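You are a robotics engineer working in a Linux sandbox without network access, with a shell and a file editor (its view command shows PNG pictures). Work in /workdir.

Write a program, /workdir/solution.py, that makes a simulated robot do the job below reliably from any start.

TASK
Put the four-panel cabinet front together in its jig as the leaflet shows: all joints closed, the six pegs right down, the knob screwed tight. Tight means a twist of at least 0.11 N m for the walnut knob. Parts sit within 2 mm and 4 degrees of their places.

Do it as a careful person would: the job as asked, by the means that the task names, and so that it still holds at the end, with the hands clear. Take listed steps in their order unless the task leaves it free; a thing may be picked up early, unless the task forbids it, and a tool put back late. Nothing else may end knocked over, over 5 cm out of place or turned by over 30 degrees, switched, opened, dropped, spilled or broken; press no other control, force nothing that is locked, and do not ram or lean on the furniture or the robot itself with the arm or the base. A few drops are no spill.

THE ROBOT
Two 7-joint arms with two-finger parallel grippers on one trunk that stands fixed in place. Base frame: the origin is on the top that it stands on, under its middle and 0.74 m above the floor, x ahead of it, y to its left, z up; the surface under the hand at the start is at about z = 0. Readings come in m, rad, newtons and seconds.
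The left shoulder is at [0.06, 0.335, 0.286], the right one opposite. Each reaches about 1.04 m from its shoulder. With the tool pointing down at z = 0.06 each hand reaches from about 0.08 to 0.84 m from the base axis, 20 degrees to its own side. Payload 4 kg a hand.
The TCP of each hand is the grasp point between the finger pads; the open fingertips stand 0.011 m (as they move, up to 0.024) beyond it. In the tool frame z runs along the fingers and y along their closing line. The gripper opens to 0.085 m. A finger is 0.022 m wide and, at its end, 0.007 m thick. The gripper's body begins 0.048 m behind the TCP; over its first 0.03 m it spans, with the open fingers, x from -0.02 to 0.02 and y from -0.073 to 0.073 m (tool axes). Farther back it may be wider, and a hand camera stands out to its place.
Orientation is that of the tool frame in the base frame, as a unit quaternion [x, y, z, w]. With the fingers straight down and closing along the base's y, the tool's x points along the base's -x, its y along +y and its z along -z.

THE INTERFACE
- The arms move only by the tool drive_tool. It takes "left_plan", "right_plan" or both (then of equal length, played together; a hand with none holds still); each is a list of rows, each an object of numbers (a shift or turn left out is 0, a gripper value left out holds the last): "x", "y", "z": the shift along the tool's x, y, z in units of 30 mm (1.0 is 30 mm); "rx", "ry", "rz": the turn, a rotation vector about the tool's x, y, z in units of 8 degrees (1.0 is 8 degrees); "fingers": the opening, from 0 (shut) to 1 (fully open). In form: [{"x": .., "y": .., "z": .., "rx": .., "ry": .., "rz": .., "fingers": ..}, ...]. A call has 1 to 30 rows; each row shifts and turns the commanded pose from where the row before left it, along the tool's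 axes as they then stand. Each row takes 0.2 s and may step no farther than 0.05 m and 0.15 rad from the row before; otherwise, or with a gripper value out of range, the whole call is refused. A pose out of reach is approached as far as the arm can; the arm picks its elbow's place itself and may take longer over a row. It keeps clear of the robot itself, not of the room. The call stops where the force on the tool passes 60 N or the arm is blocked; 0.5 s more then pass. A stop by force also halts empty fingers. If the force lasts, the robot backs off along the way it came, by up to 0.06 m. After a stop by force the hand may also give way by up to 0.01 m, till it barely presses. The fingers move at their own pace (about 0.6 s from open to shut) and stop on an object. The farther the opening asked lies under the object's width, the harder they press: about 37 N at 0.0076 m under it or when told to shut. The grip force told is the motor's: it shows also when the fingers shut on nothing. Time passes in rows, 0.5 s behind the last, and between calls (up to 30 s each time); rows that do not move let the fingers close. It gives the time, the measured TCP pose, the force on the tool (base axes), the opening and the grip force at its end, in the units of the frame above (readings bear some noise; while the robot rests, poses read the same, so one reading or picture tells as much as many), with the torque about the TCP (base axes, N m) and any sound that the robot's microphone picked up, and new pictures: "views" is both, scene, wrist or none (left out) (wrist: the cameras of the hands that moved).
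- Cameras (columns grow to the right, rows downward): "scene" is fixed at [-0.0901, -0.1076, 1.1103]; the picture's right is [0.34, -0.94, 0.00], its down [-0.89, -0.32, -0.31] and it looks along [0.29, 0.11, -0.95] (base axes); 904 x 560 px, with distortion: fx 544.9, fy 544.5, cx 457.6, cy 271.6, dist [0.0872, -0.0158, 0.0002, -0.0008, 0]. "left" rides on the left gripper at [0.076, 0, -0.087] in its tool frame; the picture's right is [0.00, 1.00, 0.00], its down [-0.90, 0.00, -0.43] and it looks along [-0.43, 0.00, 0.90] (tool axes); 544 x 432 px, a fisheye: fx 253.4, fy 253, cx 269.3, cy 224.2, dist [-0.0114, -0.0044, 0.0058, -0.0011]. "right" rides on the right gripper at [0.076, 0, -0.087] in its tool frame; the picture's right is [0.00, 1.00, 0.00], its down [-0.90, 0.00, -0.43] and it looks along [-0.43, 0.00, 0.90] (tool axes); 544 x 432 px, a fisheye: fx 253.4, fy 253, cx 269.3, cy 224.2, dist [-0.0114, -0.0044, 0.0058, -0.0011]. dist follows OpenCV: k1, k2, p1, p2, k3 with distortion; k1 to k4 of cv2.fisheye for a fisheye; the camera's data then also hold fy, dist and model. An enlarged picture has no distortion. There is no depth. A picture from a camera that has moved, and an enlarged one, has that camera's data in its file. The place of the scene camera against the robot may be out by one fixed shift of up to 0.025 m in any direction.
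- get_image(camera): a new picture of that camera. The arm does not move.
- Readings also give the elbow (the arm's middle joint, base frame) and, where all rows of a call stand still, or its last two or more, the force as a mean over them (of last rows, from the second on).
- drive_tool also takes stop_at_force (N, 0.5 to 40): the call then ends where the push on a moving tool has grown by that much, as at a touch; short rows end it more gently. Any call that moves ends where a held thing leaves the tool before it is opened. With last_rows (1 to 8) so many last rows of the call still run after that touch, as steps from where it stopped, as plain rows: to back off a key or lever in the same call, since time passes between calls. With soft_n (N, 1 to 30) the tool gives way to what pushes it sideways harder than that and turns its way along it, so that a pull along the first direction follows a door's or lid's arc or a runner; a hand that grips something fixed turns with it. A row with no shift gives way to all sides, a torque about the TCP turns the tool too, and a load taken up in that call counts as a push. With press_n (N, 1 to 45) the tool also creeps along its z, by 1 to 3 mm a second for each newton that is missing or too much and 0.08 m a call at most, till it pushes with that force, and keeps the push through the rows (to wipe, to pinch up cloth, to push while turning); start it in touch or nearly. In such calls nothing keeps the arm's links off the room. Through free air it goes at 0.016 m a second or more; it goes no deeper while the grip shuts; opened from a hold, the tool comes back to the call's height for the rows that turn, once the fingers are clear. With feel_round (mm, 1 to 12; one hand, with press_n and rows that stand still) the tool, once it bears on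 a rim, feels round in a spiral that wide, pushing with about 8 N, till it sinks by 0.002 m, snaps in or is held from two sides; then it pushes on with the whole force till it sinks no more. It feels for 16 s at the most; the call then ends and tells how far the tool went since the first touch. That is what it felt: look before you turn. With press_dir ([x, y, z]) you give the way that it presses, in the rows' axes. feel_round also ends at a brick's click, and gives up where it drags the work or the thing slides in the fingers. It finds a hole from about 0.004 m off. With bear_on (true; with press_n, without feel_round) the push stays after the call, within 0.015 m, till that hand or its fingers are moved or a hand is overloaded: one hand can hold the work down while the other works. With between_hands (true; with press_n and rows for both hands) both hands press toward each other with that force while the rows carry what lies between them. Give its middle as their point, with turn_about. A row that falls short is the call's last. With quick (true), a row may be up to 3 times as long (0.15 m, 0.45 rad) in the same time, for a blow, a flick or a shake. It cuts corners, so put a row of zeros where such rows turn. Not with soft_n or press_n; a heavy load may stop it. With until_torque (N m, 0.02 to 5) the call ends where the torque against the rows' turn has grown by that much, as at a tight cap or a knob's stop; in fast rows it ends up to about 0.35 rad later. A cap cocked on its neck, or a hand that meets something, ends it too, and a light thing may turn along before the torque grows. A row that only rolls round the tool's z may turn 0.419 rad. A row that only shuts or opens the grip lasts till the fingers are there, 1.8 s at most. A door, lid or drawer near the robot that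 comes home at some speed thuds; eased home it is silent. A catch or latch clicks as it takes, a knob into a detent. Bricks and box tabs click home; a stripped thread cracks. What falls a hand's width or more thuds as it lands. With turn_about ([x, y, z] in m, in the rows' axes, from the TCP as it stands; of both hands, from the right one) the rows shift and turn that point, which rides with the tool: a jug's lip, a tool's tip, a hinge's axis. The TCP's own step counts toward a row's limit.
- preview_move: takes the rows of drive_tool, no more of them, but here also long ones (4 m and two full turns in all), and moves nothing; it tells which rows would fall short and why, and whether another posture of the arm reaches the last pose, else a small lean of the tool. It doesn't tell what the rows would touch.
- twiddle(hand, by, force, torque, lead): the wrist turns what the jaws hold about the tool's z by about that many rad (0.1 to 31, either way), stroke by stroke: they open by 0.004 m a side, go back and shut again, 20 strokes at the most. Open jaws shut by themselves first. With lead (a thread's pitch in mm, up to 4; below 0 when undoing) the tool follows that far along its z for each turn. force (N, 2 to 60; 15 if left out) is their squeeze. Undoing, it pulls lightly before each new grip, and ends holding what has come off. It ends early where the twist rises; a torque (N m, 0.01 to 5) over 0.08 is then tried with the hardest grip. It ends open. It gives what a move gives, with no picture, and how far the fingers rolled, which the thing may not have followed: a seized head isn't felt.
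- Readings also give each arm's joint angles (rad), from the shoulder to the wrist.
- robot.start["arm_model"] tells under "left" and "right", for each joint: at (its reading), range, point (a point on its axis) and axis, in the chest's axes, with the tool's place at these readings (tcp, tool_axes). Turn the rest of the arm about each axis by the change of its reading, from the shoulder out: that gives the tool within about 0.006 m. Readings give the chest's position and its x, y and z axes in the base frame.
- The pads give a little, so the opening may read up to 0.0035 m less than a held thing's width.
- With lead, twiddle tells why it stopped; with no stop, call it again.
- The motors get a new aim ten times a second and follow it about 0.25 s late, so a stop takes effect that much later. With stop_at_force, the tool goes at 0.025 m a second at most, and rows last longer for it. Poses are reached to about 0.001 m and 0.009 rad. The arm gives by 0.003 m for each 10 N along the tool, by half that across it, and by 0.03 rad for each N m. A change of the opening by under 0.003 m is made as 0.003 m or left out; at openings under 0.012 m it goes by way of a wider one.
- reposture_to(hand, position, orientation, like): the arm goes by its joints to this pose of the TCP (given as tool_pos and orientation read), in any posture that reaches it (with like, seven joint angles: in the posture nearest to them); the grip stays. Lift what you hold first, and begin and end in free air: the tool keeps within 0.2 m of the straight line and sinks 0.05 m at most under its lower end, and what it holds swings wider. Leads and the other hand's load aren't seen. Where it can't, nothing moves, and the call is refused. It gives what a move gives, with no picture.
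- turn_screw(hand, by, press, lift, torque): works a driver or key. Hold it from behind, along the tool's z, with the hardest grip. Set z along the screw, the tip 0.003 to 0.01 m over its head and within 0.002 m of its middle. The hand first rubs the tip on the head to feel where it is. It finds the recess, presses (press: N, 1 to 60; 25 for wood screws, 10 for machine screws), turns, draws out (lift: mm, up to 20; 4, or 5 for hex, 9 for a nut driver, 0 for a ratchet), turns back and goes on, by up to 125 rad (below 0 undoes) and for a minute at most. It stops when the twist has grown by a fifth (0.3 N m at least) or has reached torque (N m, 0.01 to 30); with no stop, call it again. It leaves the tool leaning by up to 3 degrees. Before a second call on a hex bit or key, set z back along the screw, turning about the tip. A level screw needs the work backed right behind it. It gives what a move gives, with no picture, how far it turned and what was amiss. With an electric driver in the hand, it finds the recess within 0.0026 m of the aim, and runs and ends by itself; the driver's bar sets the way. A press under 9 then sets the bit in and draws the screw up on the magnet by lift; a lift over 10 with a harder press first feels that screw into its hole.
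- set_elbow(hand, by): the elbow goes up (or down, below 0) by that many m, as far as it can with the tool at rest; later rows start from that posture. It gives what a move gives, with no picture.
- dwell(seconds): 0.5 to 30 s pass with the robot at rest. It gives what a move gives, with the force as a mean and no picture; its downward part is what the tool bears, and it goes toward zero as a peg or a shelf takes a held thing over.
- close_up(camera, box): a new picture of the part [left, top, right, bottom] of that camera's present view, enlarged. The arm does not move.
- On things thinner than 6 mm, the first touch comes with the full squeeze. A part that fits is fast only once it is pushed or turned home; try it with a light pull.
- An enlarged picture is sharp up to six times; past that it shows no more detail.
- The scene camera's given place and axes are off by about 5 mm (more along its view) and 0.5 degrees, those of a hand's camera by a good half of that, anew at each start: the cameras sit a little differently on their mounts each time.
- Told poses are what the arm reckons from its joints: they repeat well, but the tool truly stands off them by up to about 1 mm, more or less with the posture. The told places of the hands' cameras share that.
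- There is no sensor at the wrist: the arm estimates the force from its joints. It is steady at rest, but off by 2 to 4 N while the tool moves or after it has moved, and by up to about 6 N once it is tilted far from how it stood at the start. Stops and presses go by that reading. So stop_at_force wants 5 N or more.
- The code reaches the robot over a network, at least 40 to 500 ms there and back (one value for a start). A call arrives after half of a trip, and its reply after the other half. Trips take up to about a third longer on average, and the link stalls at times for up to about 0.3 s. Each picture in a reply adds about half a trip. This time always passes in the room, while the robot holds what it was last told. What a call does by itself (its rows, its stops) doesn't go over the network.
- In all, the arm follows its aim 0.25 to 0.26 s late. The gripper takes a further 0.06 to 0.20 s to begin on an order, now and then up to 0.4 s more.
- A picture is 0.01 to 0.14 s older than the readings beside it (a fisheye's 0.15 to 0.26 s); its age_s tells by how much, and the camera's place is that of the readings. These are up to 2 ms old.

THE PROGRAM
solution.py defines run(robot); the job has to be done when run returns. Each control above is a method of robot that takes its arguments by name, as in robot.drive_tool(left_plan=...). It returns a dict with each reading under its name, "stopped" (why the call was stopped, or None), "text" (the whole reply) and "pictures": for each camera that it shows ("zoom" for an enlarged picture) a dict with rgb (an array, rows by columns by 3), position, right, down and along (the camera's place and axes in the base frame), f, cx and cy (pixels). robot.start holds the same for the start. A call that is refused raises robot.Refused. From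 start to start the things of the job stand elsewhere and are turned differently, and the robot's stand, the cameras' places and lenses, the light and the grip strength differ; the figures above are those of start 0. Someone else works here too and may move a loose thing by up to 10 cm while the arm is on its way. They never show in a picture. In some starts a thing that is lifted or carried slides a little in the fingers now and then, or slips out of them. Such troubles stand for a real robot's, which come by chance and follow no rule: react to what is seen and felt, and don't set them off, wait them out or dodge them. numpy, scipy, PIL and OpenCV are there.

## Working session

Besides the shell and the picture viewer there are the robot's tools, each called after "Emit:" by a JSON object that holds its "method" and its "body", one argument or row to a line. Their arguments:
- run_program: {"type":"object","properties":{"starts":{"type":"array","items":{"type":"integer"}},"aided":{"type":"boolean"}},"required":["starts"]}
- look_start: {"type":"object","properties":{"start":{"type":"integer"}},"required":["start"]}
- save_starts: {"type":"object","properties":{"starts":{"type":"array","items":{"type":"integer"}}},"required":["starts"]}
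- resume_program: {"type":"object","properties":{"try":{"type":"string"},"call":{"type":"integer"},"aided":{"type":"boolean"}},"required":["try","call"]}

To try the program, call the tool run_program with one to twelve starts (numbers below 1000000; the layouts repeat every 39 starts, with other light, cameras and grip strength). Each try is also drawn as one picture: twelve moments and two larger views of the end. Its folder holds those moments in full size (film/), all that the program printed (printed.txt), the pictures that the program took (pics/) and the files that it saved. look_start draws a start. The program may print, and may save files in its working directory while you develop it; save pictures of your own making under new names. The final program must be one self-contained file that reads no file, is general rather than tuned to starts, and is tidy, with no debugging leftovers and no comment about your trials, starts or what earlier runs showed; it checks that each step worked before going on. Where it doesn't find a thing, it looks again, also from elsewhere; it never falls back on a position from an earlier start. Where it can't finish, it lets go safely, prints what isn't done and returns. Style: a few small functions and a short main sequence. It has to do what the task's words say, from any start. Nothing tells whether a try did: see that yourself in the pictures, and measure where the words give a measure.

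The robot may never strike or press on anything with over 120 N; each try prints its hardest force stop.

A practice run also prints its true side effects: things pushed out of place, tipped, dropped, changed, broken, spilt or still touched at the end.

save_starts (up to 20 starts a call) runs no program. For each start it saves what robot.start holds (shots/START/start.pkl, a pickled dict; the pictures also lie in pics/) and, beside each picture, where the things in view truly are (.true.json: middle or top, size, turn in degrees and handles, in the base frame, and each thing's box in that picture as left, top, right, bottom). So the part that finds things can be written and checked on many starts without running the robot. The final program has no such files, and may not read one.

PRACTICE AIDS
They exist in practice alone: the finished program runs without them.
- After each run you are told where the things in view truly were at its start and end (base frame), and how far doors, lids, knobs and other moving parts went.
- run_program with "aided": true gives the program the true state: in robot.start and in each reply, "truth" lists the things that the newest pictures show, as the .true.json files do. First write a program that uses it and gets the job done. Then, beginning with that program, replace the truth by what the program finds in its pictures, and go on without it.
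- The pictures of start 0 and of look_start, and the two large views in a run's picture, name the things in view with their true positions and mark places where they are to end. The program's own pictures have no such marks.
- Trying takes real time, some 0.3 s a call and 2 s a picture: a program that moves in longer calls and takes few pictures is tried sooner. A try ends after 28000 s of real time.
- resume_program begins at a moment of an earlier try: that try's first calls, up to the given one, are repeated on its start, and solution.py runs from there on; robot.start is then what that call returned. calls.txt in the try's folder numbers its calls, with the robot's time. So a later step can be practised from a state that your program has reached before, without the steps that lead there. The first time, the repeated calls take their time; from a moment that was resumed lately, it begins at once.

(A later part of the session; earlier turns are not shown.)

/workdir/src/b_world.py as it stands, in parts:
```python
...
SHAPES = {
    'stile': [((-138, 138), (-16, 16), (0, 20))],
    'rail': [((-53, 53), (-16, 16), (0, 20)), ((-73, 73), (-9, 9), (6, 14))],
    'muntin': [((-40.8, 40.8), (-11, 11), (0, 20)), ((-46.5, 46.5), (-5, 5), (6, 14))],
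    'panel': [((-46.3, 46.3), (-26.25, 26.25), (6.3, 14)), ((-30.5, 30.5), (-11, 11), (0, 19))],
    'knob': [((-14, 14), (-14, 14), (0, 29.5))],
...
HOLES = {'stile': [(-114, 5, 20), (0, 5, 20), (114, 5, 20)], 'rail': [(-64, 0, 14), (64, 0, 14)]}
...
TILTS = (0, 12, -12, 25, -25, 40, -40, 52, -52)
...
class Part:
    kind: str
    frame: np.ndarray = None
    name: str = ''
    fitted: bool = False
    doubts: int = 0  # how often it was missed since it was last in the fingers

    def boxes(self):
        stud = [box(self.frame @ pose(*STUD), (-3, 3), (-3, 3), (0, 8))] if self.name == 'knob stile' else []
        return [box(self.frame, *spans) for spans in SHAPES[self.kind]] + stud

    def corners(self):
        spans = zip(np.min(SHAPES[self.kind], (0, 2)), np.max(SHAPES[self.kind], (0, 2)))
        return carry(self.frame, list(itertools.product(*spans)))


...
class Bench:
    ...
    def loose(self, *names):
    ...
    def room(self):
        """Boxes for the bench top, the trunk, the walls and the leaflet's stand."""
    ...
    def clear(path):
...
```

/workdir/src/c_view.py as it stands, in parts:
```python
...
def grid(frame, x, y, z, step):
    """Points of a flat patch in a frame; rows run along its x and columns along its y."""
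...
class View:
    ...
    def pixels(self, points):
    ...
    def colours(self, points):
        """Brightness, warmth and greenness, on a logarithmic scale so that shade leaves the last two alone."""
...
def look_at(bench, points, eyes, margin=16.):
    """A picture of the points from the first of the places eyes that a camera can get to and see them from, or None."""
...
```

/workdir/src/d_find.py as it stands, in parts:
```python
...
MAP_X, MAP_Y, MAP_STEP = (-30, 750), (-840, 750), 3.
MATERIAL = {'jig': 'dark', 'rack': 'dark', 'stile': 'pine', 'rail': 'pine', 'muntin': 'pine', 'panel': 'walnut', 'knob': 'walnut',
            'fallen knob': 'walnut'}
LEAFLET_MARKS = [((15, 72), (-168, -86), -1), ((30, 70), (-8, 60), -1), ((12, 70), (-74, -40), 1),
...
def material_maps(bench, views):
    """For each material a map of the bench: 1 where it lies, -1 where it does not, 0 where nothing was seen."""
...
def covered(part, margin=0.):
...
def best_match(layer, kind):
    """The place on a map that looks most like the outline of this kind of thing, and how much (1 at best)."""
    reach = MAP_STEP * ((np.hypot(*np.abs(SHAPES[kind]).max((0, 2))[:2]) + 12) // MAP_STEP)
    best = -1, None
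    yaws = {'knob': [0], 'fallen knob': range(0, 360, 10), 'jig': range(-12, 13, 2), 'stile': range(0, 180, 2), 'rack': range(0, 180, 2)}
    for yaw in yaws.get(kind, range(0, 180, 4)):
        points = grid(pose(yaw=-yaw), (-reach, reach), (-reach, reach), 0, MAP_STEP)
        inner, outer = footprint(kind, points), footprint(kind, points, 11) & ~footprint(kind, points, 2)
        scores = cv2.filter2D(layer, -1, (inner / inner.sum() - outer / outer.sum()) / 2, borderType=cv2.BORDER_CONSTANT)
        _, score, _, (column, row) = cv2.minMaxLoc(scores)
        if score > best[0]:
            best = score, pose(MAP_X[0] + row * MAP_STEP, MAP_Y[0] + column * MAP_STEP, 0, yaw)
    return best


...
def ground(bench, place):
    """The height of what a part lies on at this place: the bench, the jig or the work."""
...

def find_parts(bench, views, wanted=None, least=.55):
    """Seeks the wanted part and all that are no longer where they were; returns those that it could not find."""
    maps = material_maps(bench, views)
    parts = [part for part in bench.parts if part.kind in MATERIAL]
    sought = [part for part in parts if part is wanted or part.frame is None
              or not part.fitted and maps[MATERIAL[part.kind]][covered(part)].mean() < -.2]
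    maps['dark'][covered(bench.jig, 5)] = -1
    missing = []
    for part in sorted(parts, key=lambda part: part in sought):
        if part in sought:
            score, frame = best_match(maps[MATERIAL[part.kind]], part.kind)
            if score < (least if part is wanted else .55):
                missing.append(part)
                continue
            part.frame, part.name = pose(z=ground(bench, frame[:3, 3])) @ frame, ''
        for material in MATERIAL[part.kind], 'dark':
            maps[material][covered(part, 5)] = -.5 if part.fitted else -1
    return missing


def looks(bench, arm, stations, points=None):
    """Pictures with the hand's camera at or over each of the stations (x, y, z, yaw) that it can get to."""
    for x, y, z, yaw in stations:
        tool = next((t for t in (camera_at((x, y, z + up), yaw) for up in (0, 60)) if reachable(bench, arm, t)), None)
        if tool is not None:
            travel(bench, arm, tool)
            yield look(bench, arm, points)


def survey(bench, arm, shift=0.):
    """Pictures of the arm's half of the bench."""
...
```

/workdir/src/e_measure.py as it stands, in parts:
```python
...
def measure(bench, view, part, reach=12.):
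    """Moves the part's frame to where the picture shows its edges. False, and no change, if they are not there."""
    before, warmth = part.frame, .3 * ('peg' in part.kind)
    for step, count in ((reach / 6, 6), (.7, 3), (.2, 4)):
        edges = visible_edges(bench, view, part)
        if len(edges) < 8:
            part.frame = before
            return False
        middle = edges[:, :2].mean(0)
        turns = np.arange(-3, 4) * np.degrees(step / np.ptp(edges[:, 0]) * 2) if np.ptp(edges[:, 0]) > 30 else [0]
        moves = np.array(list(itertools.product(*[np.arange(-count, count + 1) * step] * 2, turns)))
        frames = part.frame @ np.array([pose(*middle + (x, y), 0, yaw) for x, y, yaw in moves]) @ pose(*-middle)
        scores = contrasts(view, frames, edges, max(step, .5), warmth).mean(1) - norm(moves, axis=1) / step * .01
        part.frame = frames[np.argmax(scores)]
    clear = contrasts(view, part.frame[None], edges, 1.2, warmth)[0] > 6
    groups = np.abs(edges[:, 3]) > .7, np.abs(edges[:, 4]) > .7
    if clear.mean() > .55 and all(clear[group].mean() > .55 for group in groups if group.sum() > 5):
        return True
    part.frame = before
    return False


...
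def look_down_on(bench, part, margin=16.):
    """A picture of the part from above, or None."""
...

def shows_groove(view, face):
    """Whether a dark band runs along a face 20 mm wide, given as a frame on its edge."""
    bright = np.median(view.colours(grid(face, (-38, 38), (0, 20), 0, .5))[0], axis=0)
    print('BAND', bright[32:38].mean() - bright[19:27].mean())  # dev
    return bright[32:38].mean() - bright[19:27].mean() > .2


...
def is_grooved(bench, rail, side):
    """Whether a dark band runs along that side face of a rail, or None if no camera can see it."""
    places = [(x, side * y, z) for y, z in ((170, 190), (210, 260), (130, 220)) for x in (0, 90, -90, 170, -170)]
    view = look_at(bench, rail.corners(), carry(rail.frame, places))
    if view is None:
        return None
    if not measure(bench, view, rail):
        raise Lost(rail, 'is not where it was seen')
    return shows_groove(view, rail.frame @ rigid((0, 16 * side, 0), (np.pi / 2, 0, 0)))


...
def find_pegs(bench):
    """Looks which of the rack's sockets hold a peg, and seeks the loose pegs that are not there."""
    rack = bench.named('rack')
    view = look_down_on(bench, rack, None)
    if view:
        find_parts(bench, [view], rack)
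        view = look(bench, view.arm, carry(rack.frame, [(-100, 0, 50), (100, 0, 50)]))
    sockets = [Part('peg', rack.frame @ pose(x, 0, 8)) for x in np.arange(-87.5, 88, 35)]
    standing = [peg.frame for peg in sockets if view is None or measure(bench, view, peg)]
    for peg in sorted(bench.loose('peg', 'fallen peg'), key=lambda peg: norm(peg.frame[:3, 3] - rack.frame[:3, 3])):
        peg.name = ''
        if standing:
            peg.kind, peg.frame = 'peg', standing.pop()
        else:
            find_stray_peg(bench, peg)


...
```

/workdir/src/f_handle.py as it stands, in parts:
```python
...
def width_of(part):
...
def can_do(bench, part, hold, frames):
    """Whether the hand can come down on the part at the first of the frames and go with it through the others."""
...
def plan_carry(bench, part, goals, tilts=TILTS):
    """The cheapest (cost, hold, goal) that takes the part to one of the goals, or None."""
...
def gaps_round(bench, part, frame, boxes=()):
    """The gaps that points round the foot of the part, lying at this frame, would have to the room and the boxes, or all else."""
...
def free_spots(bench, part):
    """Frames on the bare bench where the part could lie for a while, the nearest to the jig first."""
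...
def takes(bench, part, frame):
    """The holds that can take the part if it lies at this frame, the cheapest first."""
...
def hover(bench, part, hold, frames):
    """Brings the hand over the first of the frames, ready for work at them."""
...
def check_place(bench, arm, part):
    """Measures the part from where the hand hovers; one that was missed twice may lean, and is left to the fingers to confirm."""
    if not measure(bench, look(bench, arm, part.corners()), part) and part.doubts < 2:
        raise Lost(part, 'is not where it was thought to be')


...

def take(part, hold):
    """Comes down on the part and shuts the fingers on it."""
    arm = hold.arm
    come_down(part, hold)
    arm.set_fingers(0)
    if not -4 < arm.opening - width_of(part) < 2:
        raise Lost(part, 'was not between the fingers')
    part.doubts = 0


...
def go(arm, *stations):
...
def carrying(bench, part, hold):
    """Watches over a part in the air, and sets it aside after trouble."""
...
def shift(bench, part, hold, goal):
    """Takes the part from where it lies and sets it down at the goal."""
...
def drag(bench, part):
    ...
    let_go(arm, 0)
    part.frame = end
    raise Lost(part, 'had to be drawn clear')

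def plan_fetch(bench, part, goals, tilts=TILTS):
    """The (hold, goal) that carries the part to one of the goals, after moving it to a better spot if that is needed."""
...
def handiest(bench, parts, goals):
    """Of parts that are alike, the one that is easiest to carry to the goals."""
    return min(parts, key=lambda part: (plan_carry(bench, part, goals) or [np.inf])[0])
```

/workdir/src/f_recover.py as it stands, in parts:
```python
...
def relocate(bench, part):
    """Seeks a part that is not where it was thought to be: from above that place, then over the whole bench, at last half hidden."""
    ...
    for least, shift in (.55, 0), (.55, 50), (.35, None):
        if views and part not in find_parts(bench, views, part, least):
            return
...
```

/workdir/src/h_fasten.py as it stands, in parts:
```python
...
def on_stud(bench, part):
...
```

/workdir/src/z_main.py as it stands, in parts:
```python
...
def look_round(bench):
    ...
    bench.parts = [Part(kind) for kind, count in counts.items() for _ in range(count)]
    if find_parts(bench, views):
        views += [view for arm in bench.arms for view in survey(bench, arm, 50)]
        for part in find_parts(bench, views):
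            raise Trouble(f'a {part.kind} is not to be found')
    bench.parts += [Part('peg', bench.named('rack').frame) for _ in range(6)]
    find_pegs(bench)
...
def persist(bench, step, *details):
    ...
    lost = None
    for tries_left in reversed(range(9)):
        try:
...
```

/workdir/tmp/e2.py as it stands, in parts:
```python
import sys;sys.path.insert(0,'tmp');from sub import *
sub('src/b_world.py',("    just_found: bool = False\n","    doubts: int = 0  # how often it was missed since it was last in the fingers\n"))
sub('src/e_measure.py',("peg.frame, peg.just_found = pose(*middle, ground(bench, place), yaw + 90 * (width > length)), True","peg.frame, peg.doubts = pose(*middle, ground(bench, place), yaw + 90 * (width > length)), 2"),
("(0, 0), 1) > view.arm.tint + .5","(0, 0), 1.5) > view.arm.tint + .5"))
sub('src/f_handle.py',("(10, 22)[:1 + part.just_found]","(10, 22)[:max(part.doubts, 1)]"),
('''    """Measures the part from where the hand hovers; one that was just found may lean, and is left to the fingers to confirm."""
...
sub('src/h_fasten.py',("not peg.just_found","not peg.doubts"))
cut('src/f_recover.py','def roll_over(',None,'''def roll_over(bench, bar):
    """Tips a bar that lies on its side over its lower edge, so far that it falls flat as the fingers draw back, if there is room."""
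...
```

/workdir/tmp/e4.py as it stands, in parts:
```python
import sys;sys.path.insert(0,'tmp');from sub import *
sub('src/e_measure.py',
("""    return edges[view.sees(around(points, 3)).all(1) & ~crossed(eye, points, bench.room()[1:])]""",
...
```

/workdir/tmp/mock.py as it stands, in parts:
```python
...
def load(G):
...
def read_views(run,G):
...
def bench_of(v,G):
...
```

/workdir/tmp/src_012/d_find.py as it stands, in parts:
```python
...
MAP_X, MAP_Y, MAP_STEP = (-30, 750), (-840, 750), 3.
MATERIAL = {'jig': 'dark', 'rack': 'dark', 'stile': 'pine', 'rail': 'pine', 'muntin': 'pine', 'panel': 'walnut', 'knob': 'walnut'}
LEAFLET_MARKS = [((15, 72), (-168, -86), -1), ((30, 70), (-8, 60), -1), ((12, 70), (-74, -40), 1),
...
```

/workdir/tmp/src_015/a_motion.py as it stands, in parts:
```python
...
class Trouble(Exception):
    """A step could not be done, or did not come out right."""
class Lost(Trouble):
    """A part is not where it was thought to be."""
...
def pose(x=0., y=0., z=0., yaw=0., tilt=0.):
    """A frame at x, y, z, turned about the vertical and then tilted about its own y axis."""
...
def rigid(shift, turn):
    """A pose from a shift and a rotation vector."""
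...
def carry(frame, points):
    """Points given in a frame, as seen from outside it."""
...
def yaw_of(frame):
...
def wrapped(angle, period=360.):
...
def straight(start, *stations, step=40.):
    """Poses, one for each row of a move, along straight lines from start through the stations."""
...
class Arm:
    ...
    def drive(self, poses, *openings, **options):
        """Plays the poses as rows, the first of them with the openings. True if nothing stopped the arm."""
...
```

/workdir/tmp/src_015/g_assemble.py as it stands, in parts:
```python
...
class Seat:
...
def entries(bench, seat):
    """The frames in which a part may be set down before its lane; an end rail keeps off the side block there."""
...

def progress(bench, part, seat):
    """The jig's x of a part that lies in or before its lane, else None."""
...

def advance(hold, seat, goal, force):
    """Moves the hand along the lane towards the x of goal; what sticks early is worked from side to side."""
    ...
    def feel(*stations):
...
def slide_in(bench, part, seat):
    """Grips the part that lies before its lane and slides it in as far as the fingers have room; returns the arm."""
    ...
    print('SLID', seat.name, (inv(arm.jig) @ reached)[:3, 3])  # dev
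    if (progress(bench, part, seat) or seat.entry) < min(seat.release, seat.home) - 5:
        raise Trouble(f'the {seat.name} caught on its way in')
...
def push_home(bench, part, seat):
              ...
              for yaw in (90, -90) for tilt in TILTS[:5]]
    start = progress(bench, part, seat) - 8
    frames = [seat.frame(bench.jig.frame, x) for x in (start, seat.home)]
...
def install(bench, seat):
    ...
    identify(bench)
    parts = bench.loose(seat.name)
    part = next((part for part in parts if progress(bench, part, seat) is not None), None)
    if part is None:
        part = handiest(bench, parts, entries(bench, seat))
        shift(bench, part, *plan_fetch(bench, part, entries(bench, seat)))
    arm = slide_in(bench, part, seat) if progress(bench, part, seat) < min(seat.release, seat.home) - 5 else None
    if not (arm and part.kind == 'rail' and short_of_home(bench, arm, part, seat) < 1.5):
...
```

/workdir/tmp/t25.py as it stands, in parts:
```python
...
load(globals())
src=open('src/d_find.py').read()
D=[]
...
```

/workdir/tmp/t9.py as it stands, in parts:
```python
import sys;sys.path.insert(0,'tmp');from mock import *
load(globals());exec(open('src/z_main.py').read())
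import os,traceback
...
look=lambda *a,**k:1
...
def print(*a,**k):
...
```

View /workdir/tmp/o.jpg

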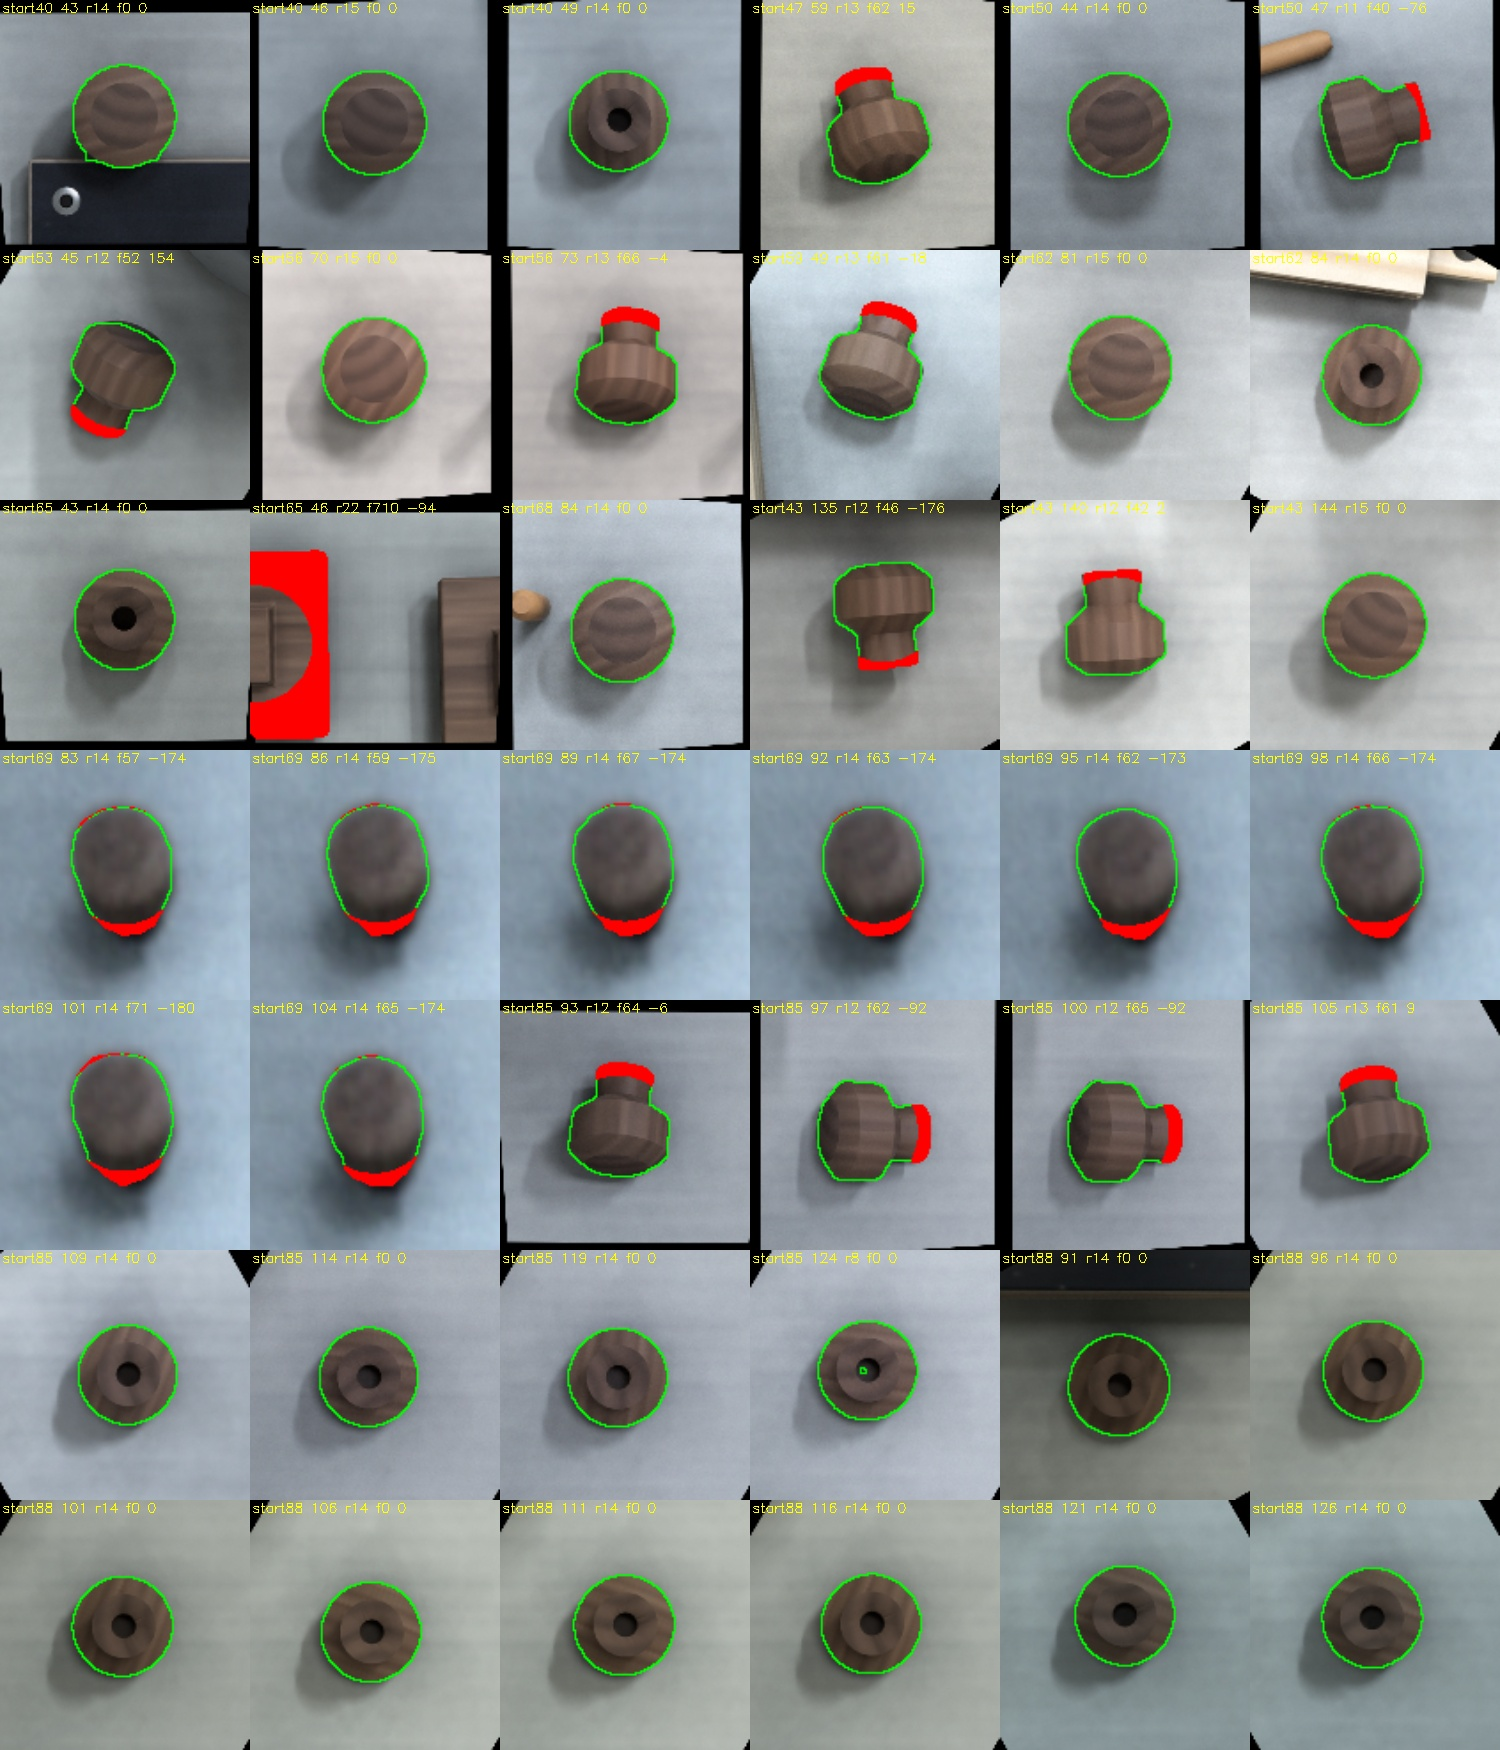

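```bash
cd /workdir && rm -rf tmp/src_016 && cp -r src tmp/src_016 && cat > tmp/e1.py <<'EOF'
import sys;sys.path.insert(0,'tmp');from sub import *
sub('src/b_world.py',("""    fitted: bool = False
""","""    seat: object = None  # the seat in whose lane it was set down
    fitted: bool = False
"""))
sub('src/d_find.py',("""'panel': 'walnut', 'knob': 'walnut',
            'fallen knob': 'walnut'}""","""'panel': 'walnut', 'knob': 'walnut'}"""),
 ("""'knob': [0], 'fallen knob': range(0, 360, 10), ""","""'knob': [0], """))
cut('src/d_find.py','def find_parts(','def looks(','''def find_parts(bench, views, wanted, least=.55):
    """Seeks the wanted parts, then others that are plainly no longer where they were. False if a wanted one is not found."""
    maps = material_maps(bench, views)
    others = [part for part in bench.parts if part.kind in MATERIAL and part not in wanted]
    sought = wanted + [part for part in others if not part.fitted and maps[MATERIAL[part.kind]][covered(part)].mean() < -.2]
    maps['dark'][covered(bench.jig, 5)] = -1
    for part in [part for part in others if part not in sought] + sought:
        if part in sought:
            score, frame = best_match(maps[MATERIAL[part.kind]], part.kind)
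            if score > (least if part in wanted else .75):
                part.frame, part.name = pose(z=ground(bench, frame[:3, 3])) @ frame, ''
            elif part in wanted:
                return False
        for material in MATERIAL[part.kind], 'dark':
            maps[material][covered(part, 5)] = -.5 if part.fitted else -1
    return True


''')
sub('src/e_measure.py',("""    if clear.mean() > .55 and all(clear[group].mean() > .55 for group in groups if group.sum() > 5):
""","""    hollow = part.kind == 'peg' and view.colours(grid(part.frame, (-2, 2), (-2, 2), 41, 1))[1].mean() < view.arm.tint + .4
    if clear.mean() > .55 and all(clear[group].mean() > .55 for group in groups if group.sum() > 5) and not hollow:
"""),
("""def shows_groove(""",'''def look_beside(bench, part, side):
    """A picture of the part's left (1) or right (-1) side face, or None."""
    eyes = [(x, side * y, z) for y, z in ((170, 190), (210, 260), (130, 220)) for x in (0, 90, -90, 170, -170)]
    return look_at(bench, part.corners(), carry(part.frame, eyes))


def shows_groove('''),
("""    places = [(x, side * y, z) for y, z in ((170, 190), (210, 260), (130, 220)) for x in (0, 90, -90, 170, -170)]
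    view = look_at(bench, rail.corners(), carry(rail.frame, places))
""","""    view = look_beside(bench, rail, side)
"""),
("find_parts(bench, [view], rack)","find_parts(bench, [view], [rack])"))
sub('src/f_handle.py',
('''one that was missed twice may lean, and is left to the fingers to confirm."""
    if not measure(bench, look(bench, arm, part.corners()), part) and part.doubts < 2:''',
'''one that may lean is left to the fingers to confirm."""
    if not (measure(bench, look(bench, arm, part.corners()), part) or part.doubts > 1 or part.kind == 'fallen knob'):'''),
("""    take(part, hold)
    with carrying(bench, part, hold):
        go(""","""    take(part, hold)
    part.seat = None
    with carrying(bench, part, hold):
        go("""),
("""    part.frame = end
""","""    part.frame, part.seat, part.doubts = end, None, 0
"""),
('''    """Of parts that are alike, the one that is easiest to carry to the goals."""
    return min(parts, key=lambda part: (plan_carry(bench, part, goals) or [np.inf])[0])''',
'''    """Of parts that are alike, one that is on its way or has gone astray, or else the easiest to carry to the goals."""
    begun = [part for part in parts if part.seat] + [part for part in parts if part.doubts]
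    return begun[0] if begun else min(parts, key=lambda part: (plan_carry(bench, part, goals) or [np.inf])[0])'''))
cut('src/f_recover.py','        if views and part not in',None,'''        if views and find_parts(bench, views, [part], least):
            return
        if shift is not None:
            views += [view for arm in bench.arms for view in survey(bench, arm, shift)]
    raise Trouble(f'a {part.kind} is not to be found')


def knob_has_fallen(view, knob):
    """Whether the picture shows the knob's foot beside its head, or its screw hole; its frame gets x from foot to head."""
    points = grid(pose(*knob.frame[:3, 3]), (-30, 30), (-30, 30), 15, .5)
    bright, warm, _ = view.colours(points)
    wood = cv2.GaussianBlur(warm, (0, 0), 2) > view.arm.tint + .1
    out = norm(points - points[60, 60], axis=-1)
    depth = cv2.distanceTransform((wood | (out < 7)).astype(np.uint8), cv2.DIST_L2, 5) * (out < 9)
    head = points[depth > depth.max() - 4].mean(0)
    out = norm(points - head, axis=-1)
    foot = points[wood & (out > 16.5) & (out < 22)]
    print('KNOBFOOT', len(foot), np.median(bright[out < 1.5]) - np.median(bright[out < 7]))  # dev
    if 80 < len(foot) < 400:
        x, y, _ = head - foot.mean(0)
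        knob.frame = pose(*head[:2], knob.frame[2, 3], np.degrees(np.arctan2(y, x))) @ pose(-4)
        return True
    return np.median(bright[out < 1.5]) < np.median(bright[out < 7]) - .3


def has_fallen(bench, view, part, flat):
    """Whether the picture shows the part in its fallen shape; a muntin has that outline anyway, and then a groove on top."""
    if part.kind == 'fallen knob':
        return knob_has_fallen(view, part)
    if part.kind == 'fallen muntin':
        return measure(bench, view, part) and shows_groove(view, part.frame @ pose(0, -10, 22))
    return part.kind in SHAPES and not flat and measure(bench, view, part)


def holes_side(bench, stile):
    """The side, 1 or -1, to which the peg holes of a fallen stile face."""
    for side in (1, -1):
        view = look_beside(bench, stile, side)
        if view:
            faces = [stile.frame @ rigid((x, 10 * side, 16), (np.pi / 2, 0, 0)) for x, _, _ in HOLES['stile']]
            bright = np.reshape([view.colours(grid(face, (-8, 8), (-11, 11), 0, .5))[0] for face in faces], (3, -1))
            print('HOLES', side, np.median(bright, axis=1) - np.percentile(bright, 6, axis=1))  # dev
            return side if np.median(np.median(bright, axis=1) - np.percentile(bright, 6, axis=1)) > .25 else -side
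    return lay_aside(bench, stile)


def plan_roll(bench, bar, frame):
    """A (hold, track) that tips a bar, fallen at this frame, over its lower left edge; None if there is no room."""
    if gaps_round(bench, bar, frame @ pose(y=35)).min() < 5:
        return None
    track = [frame @ rigid((0, 10, 0), (-angle, 0, 0)) @ pose(y=-10) for angle in np.linspace(0, .92, 5)]
    return next(((hold, track) for hold in itertools.islice(takes(bench, bar, frame), 8) if can_do(bench, bar, hold, track)), None)


def roll_over(bench, bar):
    """Tips a fallen bar, where there is room, so far that it drops flat as the fingers draw back; a stile with its holes up."""
    if bar.kind == 'fallen stile' and holes_side(bench, bar) > 0:
        bar.frame = bar.frame @ pose(yaw=180)
    while not (plan := plan_roll(bench, bar, bar.frame)):
        spots = (spot for spot in free_spots(bench, bar) if plan_roll(bench, bar, spot))
        shift(bench, bar, *plan_fetch(bench, bar, list(itertools.islice(spots, 24))))
    hold, track = plan
    hover(bench, bar, hold, track)
    check_place(bench, hold.arm, bar)
    arm, moved = hold.arm, bar.frame @ inv(track[0])
    take(bar, hold)
    arm.feel(*(moved @ frame @ hold.grip for frame in track[1:]), force=20)
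    back = arm.aim @ pose(z=-40)
    arm.drive([arm.aim] * 2 + straight(arm.aim, back, pose(z=110) @ back, step=20), width_of(bar) + 6)
    raise Lost(bar, 'had to be rolled over')


def lay_aside(bench, part, turn=0):
    """Takes the part to a free spot, and on the way turns it head up by so many degrees."""
    goals = [spot @ pose(0, 0, 15, 0, -turn) @ pose(z=-15) for spot in itertools.islice(free_spots(bench, part), 64)]
    shift(bench, part, *plan_fetch(bench, part, goals, (turn / 2, -turn / 2) if turn else TILTS))
    raise Lost(part, 'had to be laid aside')


def set_right(bench, view, part, flat):
    """Turns over a part that lies on its side or on its head, and frees one that leans or was missed twice."""
    kind, stuck, doubts = part.kind, not flat or part.doubts > 1, part.doubts
    part.kind, part.seat, part.doubts = 'fallen ' + kind, None, 2
    try:
        if has_fallen(bench, view, part, flat):
            return lay_aside(bench, part, 78) if kind == 'knob' else roll_over(bench, part)
    finally:
        part.kind = kind
    if stuck:
        find_parts(bench, [look(bench, view.arm)], [part])
        lay_aside(bench, part)
    part.doubts = doubts


def recover(bench, part):
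    """Finds a lost part again and, unless it is well on its way home, sets it right."""
    if 'peg' in part.kind:
        return find_pegs(bench)
    part.doubts += 1
    relocate(bench, part)
    view = look_down_on(bench, part)
    flat = view and measure(bench, view, part)
    if view and not on_stud(bench, part) and not (part.seat and progress(bench, part) > part.seat.entry + 15):
        set_right(bench, view, part, flat)
''')
cut('src/g_assemble.py','def progress(','def advance(','''def progress(bench, part):
    """The jig's x of a part that was set down before its lane; minus infinity if it was not, or is out of the lane."""
    seat = part.seat
    for turn in range(len(entries(bench, seat)) if seat else 0):
        frame = part.frame @ pose(yaw=180 * turn)
        x, y, _ = carry(inv(bench.jig.frame), frame[:3, 3])
        if abs(y - seat.y) < 12 and seat.entry - 15 < x < seat.home + 5 and abs(wrapped(yaw_of(inv(bench.jig.frame) @ frame) - seat.yaw)) < 10:
            part.frame = frame
            return x
    return -np.inf


''')
sub('src/g_assemble.py',
("(progress(bench, part, seat) or seat.entry) <","progress(bench, part) <"),
("start = progress(bench, part, seat) - 8","start = progress(bench, part) - 8"),
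("""    parts = bench.loose(seat.name)
    part = next((part for part in parts if progress(bench, part, seat) is not None), None)
    if part is None:
        part = handiest(bench, parts, entries(bench, seat))
        shift(bench, part, *plan_fetch(bench, part, entries(bench, seat)))
    arm = slide_in(bench, part, seat) if progress(bench, part, seat) <""",
"""    part = handiest(bench, bench.loose(seat.name), entries(bench, seat))
    if progress(bench, part) == -np.inf:
        shift(bench, part, *plan_fetch(bench, part, entries(bench, seat)))
        part.seat = seat
    arm = slide_in(bench, part, seat) if progress(bench, part) <"""))
sub('src/z_main.py',("""    if find_parts(bench, views):
        views += [view for arm in bench.arms for view in survey(bench, arm, 50)]
        for part in find_parts(bench, views):
            raise Trouble(f'a {part.kind} is not to be found')
""","""    if not find_parts(bench, views, bench.parts):
        views += [view for arm in bench.arms for view in survey(bench, arm, 50)]
        if not find_parts(bench, views, bench.parts):
            raise Trouble('not all the parts are to be found')
"""),("range(9)","range(12)"))
EOF
python3 tmp/e1.py && cat tmp/t9.py && cat tmp/dev_x_015.py
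```

```text
import sys;sys.path.insert(0,'tmp');from mock import *
load(globals());exec(open('src/z_main.py').read())
import os,traceback
VERB=0
J=pickle.load(open('tmp/jigs.pkl','rb'))
measure=lambda *a,**k:True
look=lambda *a,**k:1
find_hole=lambda v,p,*a:p
find_stud=lambda v,p:(p,1)
short_of_home=lambda b,a,p,s:setattr(p,'frame',s.frame(b.jig.frame,s.home)) or 0
def progress(b,p,s,f=progress): return f(b,p,s) if f(b,p,s) is not None else (s.home if p.kind=='rail' and abs((inv(b.jig.frame)@p.frame)[:2,3]-(51,s.y)).max()<2 else None)
def take(part,hold):
    come_down(part,hold);hold.arm.set_fingers(width_of(part))
_print=print
def print(*a,**k):
    if not isinstance(a[0],str) or a[0] not in('PUSH','LANE','SLID','FOUND','PEG height','TOP','KNOB height','LOWERED','BAND'): _print(*a,**k)
_pd=plan_detour;ND=[]
def plan_detour(b,p,*a):
    ND.append(p.kind);return _pd(b,p,*a)
_press=press_down
def press_down(b,p,f):
    try: _press(b,p,f)
    except Lost: pass
    return 0
def tw(s,**k): s.clock+=190;return dict(s.reply(),stopped='rose to the torque')
Mock.twiddle=tw
def persist(b,step,*a):
    try: return step(b,*a)
    except Lost as e:
        if 'drawn' not in str(e): raise
        print('  nudged to',e.part.frame[:2,3]);return step(b,*a)
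def setup(s):
    robot=Mock(s,globals());bench=Bench(robot,[Arm(robot,n) for n in('left','right')])
    bench.jig=Part('jig',J[s]);bench.leaflet=J[s,'L']
    for a in bench.arms:a.jig=J[s]
    if os.path.exists(f'tmp/lay/{s}.pkl'):
        st=pickle.load(open(f'tmp/lay/{s}.pkl','rb'));bench.parts=[Part(**p) for p in st['parts']];bench.leaflet=st['leaflet'];return robot,bench
    T=true_parts(s,globals())
    for p in T: p.name={'double-grooved rail':'middle rail'}.get(p.name,p.name) if p.kind in('stile','rail') else ''
    for p in T:
        if p.kind=='stile': p.frame=p.frame@pose(yaw=180)
    P=np.array([p.frame[:3,3] for p in T if p.kind=='peg']);u=np.linalg.svd(P-P.mean(0))[2][0];u*=np.sign(u[1]);t=P@u;a=P[np.argmax(t)]
    rack=Part('rack',pose(*(a-87.5*u)[:2],0,np.degrees(np.arctan2(u[1],u[0]))))
    bench.parts=[p for p in T if p.kind!='peg']+[rack]+[Part('peg',rack.frame@pose(x,0,8)) for x in np.arange(-87.5,88,35)]
    k=Part('knob',pose());bench.parts.append(k);k.frame=next(f for f in free_spots(bench,k) if f[1,3]<J[s][1,3]-350 and f[0,3]>330)
    return robot,bench
if __name__=='__main__':
  for s in map(int,sys.argv[1:]) if sys.argv[1:] else range(39):
    t=time.time();robot,bench=setup(s);ND.clear()
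    try:
        park(bench,bench.arms[0]);park(bench,bench.arms[1])
        for p in bench.parts:
            if p.kind=='stile': f=p.frame;look=lambda *a,**k:View.__new__(View);View.colours=lambda s,p:np.zeros((3,1));stile_marks(bench,p);p.frame=f
        assemble(bench)
    except Trouble as e: print('   FAIL',e,[f.name for f in traceback.extract_tb(e.__traceback__)],sum(p.fitted for p in bench.parts))
    print(s,J[s][:2,3].round(),'clock',round(robot.clock),'calls',robot.calls,'rep',robot.rep,round(robot.reptime),'detours',ND,'cpu',round(time.time()-t,1),flush=True)

# ---- drop experiments
RNG = np.random.default_rng(int(time.time()) % 1000)
def lift(bench, part, hold):
    hover(bench, part, hold, [part.frame]); check_place(bench, hold.arm, part); take(part, hold)
    go(hold.arm, *approach(hold.arm.aim)[1::-1])
def fling(bench, part):
    spot = next(s for s in free_spots(bench, part) if gaps_round(bench, part, s).min() > 55 and plan_carry(bench, part, [s], TILTS[:5]))
    hold, goal = plan_fetch(bench, part, [spot], TILTS[:5])
    bring(bench, part, hold, goal)
    arm = hold.arm
    a, v = RNG.uniform(0, 360), RNG.uniform(0, 25)
    step = pose(*carry(pose(yaw=a), (v, 0, 0)))
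    arm.drive([step @ arm.aim, step @ step @ arm.aim], arm.opening + 4)
    arm.set_fingers(85)
    print('DROPPED', part.kind, v)
    part.frame = pose(*arm.measured[:2, 3])
def test_knob(bench):
    knob = bench.named('knob')
    for i in range(3):
        fling(bench, knob)
        relocate(bench, knob)
        view = look_down_on(bench, knob)
        if not measure(bench, view, knob): break
def test_peg(bench):
    peg = bench.loose('peg')[0]
    fling(bench, peg); peg.kind = 'fallen peg'
    relocate(bench, peg)
    measure(bench, look_down_on(bench, peg), peg)
def test_roll(bench, kind):
    identify(bench) if kind == 'rail' else None
    for part in bench.loose(kind):
        for side in (1, -1):
            w = width_of(part) / 2
            track = [part.frame @ rigid((0, w * side, up), (-side * angle, 0, 0)) @ pose(y=-w * side) for angle, up in zip(np.linspace(0, 1.03 if kind == 'muntin' else 1.2, 5), np.linspace(0, 4 if kind == 'muntin' else 14, 5))]
            hold = next((h for _, h in holds(bench, [(0, grip_pose(2 * w, 0, 13, y, 0), 2 * w + 8) for y in (0, 180)], [part.frame]) if can_do(bench, part, h, track)), None)
            if hold and gaps_round(bench, part, part.frame @ pose(y=35 * side)).min() > 5:
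                hover(bench, part, hold, track); check_place(bench, hold.arm, part)
                moved = part.frame @ inv(track[0])
                take(part, hold)
                hold.arm.feel(*(moved @ f @ hold.grip for f in track[1:]), force=20)
                let_go(hold.arm, hold.opening); go(hold.arm, pose(z=70) @ hold.arm.aim)
                print('PROVOKED side', kind)
                return recover(bench, part)
def recover(bench, part):
    once = [1]
    def step(bench):
        if once: once.pop(); raise Lost(part, 'was dropped on purpose')
        print('RECOVERED', part.kind, part.frame[:3, 3])
    persist(bench, step)
def test_lean(bench, kind):
    for i in range(40):
        side = RNG.choice([-1, 1])
        x, y = ((-86.5 - RNG.uniform(3, 14), RNG.uniform(-120, 120)), (RNG.uniform(-60, 120), side * (160 + RNG.uniform(2, 14))))[RNG.integers(2)]
        goal = bench.jig.frame @ pose(x, y, 38, RNG.uniform(0, 360))
        part = bench.loose(kind)[RNG.integers(len(bench.loose(kind)))]
        plan = plan_carry(bench, part, [goal], TILTS[:3]) if gaps_round(bench, part, pose(z=-38) @ goal).min() == 0 else None
        if plan:
            _, hold, _ = plan
            bring(bench, part, hold, goal); go(hold.arm, goal @ hold.grip); let_go(hold.arm, hold.opening)
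            part.frame = goal
            print('PROVOKED lean', kind, x, y)
            return recover(bench, part)
def assemble(bench):
    for test, *a in (test_roll, 'muntin'), (test_lean, 'panel'), (test_roll, 'rail'), (test_lean, 'rail'), (test_lean, 'muntin'), (test_peg,), (test_knob,):
        print('TEST', test.__name__, *a, 'call', DEV['calls'])
        try:
            test(bench, *a)
        except Trouble as t:
            print('TESTFAIL', t); clear_hands(bench)
            try:
                if isinstance(t, Lost): relocate(bench, t.part)
            except Trouble as t: print('TESTFAIL2', t)
        except Exception:
            print(traceback.format_exc()); clear_hands(bench)
```

```bash
cd /workdir && cat > tmp/e2.py <<'EOF'
import sys;sys.path.insert(0,'tmp');from sub import *
cut('src/f_recover.py','def holes_side(',None,'''def holes_to_the_right(bench, stile):
    """The turn, 0 or 180, that puts a fallen stile's peg holes on its frame's right, in a list; empty if they cannot be seen."""
    for side in (1, -1):
        view = look_beside(bench, stile, side)
        if view:
            faces = [stile.frame @ rigid((x, 10 * side, 16), (np.pi / 2, 0, 0)) for x, _, _ in HOLES['stile']]
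            bright = np.reshape([view.colours(grid(face, (-8, 8), (-11, 11), 0, .5))[0] for face in faces], (3, -1))
            print('HOLES', side, np.median(bright, axis=1) - np.percentile(bright, 6, axis=1))  # dev
            holed = np.median(np.median(bright, axis=1) - np.percentile(bright, 6, axis=1)) > .25
            return [180 * (holed == (side > 0))]
    return []


def lay_aside(bench, part, spots, tilts=TILTS):
    shift(bench, part, *plan_fetch(bench, part, list(itertools.islice(spots, 32)), tilts))


def plan_roll(bench, bar, frame):
    """A (hold, track) that tips a bar, fallen at this frame, over its lower left edge; None if there is no room."""
    if gaps_round(bench, bar, frame @ pose(y=35)).min() < 5:
        return None
    track = [frame @ rigid((0, 10, 0), (-angle, 0, 0)) @ pose(y=-10) for angle in np.linspace(0, .92, 5)]
    return next(((hold, track) for hold in itertools.islice(takes(bench, bar, frame), 8) if can_do(bench, bar, hold, track)), None)


def roll(bench, bar, hold, track):
    """Tips the bar so far that it drops flat as the fingers draw back."""
    hover(bench, bar, hold, track)
    check_place(bench, hold.arm, bar)
    arm, moved = hold.arm, bar.frame @ inv(track[0])
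    take(bar, hold)
    arm.feel(*(moved @ frame @ hold.grip for frame in track[1:]), force=20)
    back = arm.aim @ pose(z=-40)
    arm.drive([arm.aim] * 2 + straight(arm.aim, back, pose(z=110) @ back, step=20), width_of(bar) + 6)


def turn_over(bench, part):
    """Turns a fallen knob head up in the air. Rolls a bar flat, a stile with its holes up, or takes it to where there is room."""
    frame, spots = part.frame, free_spots(bench, part)
    if part.kind == 'fallen knob':
        return lay_aside(bench, part, (spot @ pose(0, 0, 15, 0, -78) @ pose(z=-15) for spot in spots), (39, -39))
    for yaw in holes_to_the_right(bench, part) if part.kind == 'fallen stile' else (0, 180):
        part.frame = frame @ pose(yaw=yaw)
        plan = plan_roll(bench, part, part.frame)
        if plan:
            return roll(bench, part, *plan)
    return lay_aside(bench, part, (spot for spot in spots if plan_roll(bench, part, spot)))


def set_right(bench, view, part, flat):
    """Works on a part that has fallen over, that leans or that was missed twice. False if there is no need."""
    kind, part.kind = part.kind, 'fallen ' + part.kind
    try:
        if has_fallen(bench, view, part, flat):
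            turn_over(bench, part)
            return True
    finally:
        part.kind = kind
    if flat and part.doubts < 2:
        return False
    part.doubts = 2
    find_parts(bench, [look(bench, view.arm)], [part])
    lay_aside(bench, part, free_spots(bench, part))
    return True


def recover(bench, part):
    """Finds a lost part again and, unless it is well on its way home, sees to it that it lies flat and free."""
    if 'peg' in part.kind:
        return find_pegs(bench)
    part.doubts += 1
    for _ in range(5):
        relocate(bench, part)
        view = look_down_on(bench, part)
        flat = view and measure(bench, view, part)
        on_its_way = on_stud(bench, part) or part.seat and progress(bench, part) > part.seat.entry + 15
        if not view or on_its_way or not set_right(bench, view, part, flat):
            return None
        print('SET RIGHT', part.kind)  # dev
        part.doubts = 1
    raise Lost(part, 'does not lie right')
''')
sub('tmp/t9.py',("def progress(b,p,s,f=progress): return f(b,p,s) if f(b,p,s) is not None else (s.home if p.kind=='rail' and abs((inv(b.jig.frame)@p.frame)[:2,3]-(51,s.y)).max()<2 else None)",
"def progress(b,p,f=progress): return f(b,p) if f(b,p)>-999 else (p.seat.home if p.seat and p.kind=='rail' and abs((inv(b.jig.frame)@p.frame)[:2,3]-(51,p.seat.y)).max()<2 else -np.inf)"))
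EOF
python3 tmp/e2.py && cat > tmp/t35.py <<'EOF'
import sys;sys.path.insert(0,'tmp');from mock import *
load(globals())
for d in sorted(glob.glob('runs/01[56]_start*')):
    V=read_views(d[5:],globals())
    for v in V:
        if 'look_down_on' in v.tag and ('test_knob' in v.tag or 'recover' in v.tag):
            b=bench_of(v,globals());k=next(p for p in b.parts if 'knob' in p.kind)
            h,w=v.picture['rgb'].shape[:2]
            if norm(v.pixels(k.frame[:3,3]+[0,0,15])-[w/2,h/2])>90 or '69' in d: continue
            flat=measure(b,v,k);f=k.frame
            print(d[9:],v.n,flat,end=' ');r=knob_has_fallen(v,k)
            if r: print('      ->',r,k.frame[:2,3]-f[:2,3],round(yaw_of(k.frame)))
EOF
python3 tmp/t35.py | paste -s | sed 's/\t  *->/ ->/g' | tr '\t' '\n' | sed -E 's/(\.[0-9]{2})[0-9]+/\1/g'; python3 tmp/t9.py 0 7 22
```

```text
start40 43 True KNOBFOOT 2 -0.10
start40 46 True KNOBFOOT 0 -0.08
start40 49 True KNOBFOOT 0 -1.19 -> True [0. 0.] 0
start47 59 False KNOBFOOT 263 0.03 -> True [-0.21 -0.33] 15
start50 44 True KNOBFOOT 0 -0.06
start50 47 False KNOBFOOT 173 0.06 -> True [-0.59  0.36] -75
start53 45 False KNOBFOOT 224 0.08 -> True [ 2.29 -2.71] 154
start56 70 True KNOBFOOT 0 -0.09
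start56 73 False KNOBFOOT 267 0.00 -> True [-2.7  0.7] -4
start59 49 False KNOBFOOT 265 0.00 -> True [-4.28  0.29] -18
start62 81 True KNOBFOOT 0 -0.07
start62 84 True KNOBFOOT 6 -0.86 -> True [0. 0.] 0
start65 43 True KNOBFOOT 0 -1.81 -> True [0. 0.] 0
start65 46 False KNOBFOOT 1056 -0.00
start68 84 True KNOBFOOT 20 -0.07
start43 135 False KNOBFOOT 196 0.13 -> True [-1.78  2.35] -175
start43 140 False KNOBFOOT 188 0.01 -> True [-0.99 -3.07] 3
start43 144 True KNOBFOOT 0 -0.08
start85 93 False KNOBFOOT 247 0.06 -> True [-1.53 -1.32] -6
start85 97 True KNOBFOOT 254 0.03 -> True [0.22 2.4 ] -92
start85 100 True KNOBFOOT 265 -0.02 -> True [0.32 2.53] -92
start85 105 False KNOBFOOT 252 0.02 -> True [-0.46  0.07] 10
start85 109 True KNOBFOOT 0 -0.98 -> True [0. 0.] 0
start85 114 True KNOBFOOT 0 -0.45 -> True [0. 0.] 0
start85 119 True KNOBFOOT 0 -0.46 -> True [0. 0.] 0
start85 124 True KNOBFOOT 0 -0.43 -> True [0. 0.] 0
start88 91 True KNOBFOOT 0 -0.74 -> True [0. 0.] 0
start88 96 True KNOBFOOT 0 -0.61 -> True [0. 0.] 0
start88 101 True KNOBFOOT 0 -0.62 -> True [0. 0.] 0
start88 106 True KNOBFOOT 0 -0.61 -> True [0. 0.] 0
start88 111 True KNOBFOOT 0 -0.60 -> True [0. 0.] 0
start88 116 True KNOBFOOT 0 -0.60 -> True [0. 0.] 0
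start88 121 True KNOBFOOT 0 -0.92 -> True [0. 0.] 0
start88 126 True KNOBFOOT 0 -0.91 -> True [0. 0.] 0
0 [313.  50.] clock 896 calls 337 rep 0 0 detours [] cpu 6.2
7 [313.   0.] clock 899 calls 336 rep 4 35 detours [] cpu 6.2
22 [ 313. -200.] clock 988 calls 348 rep 7 61 detours [] cpu 7.3
```

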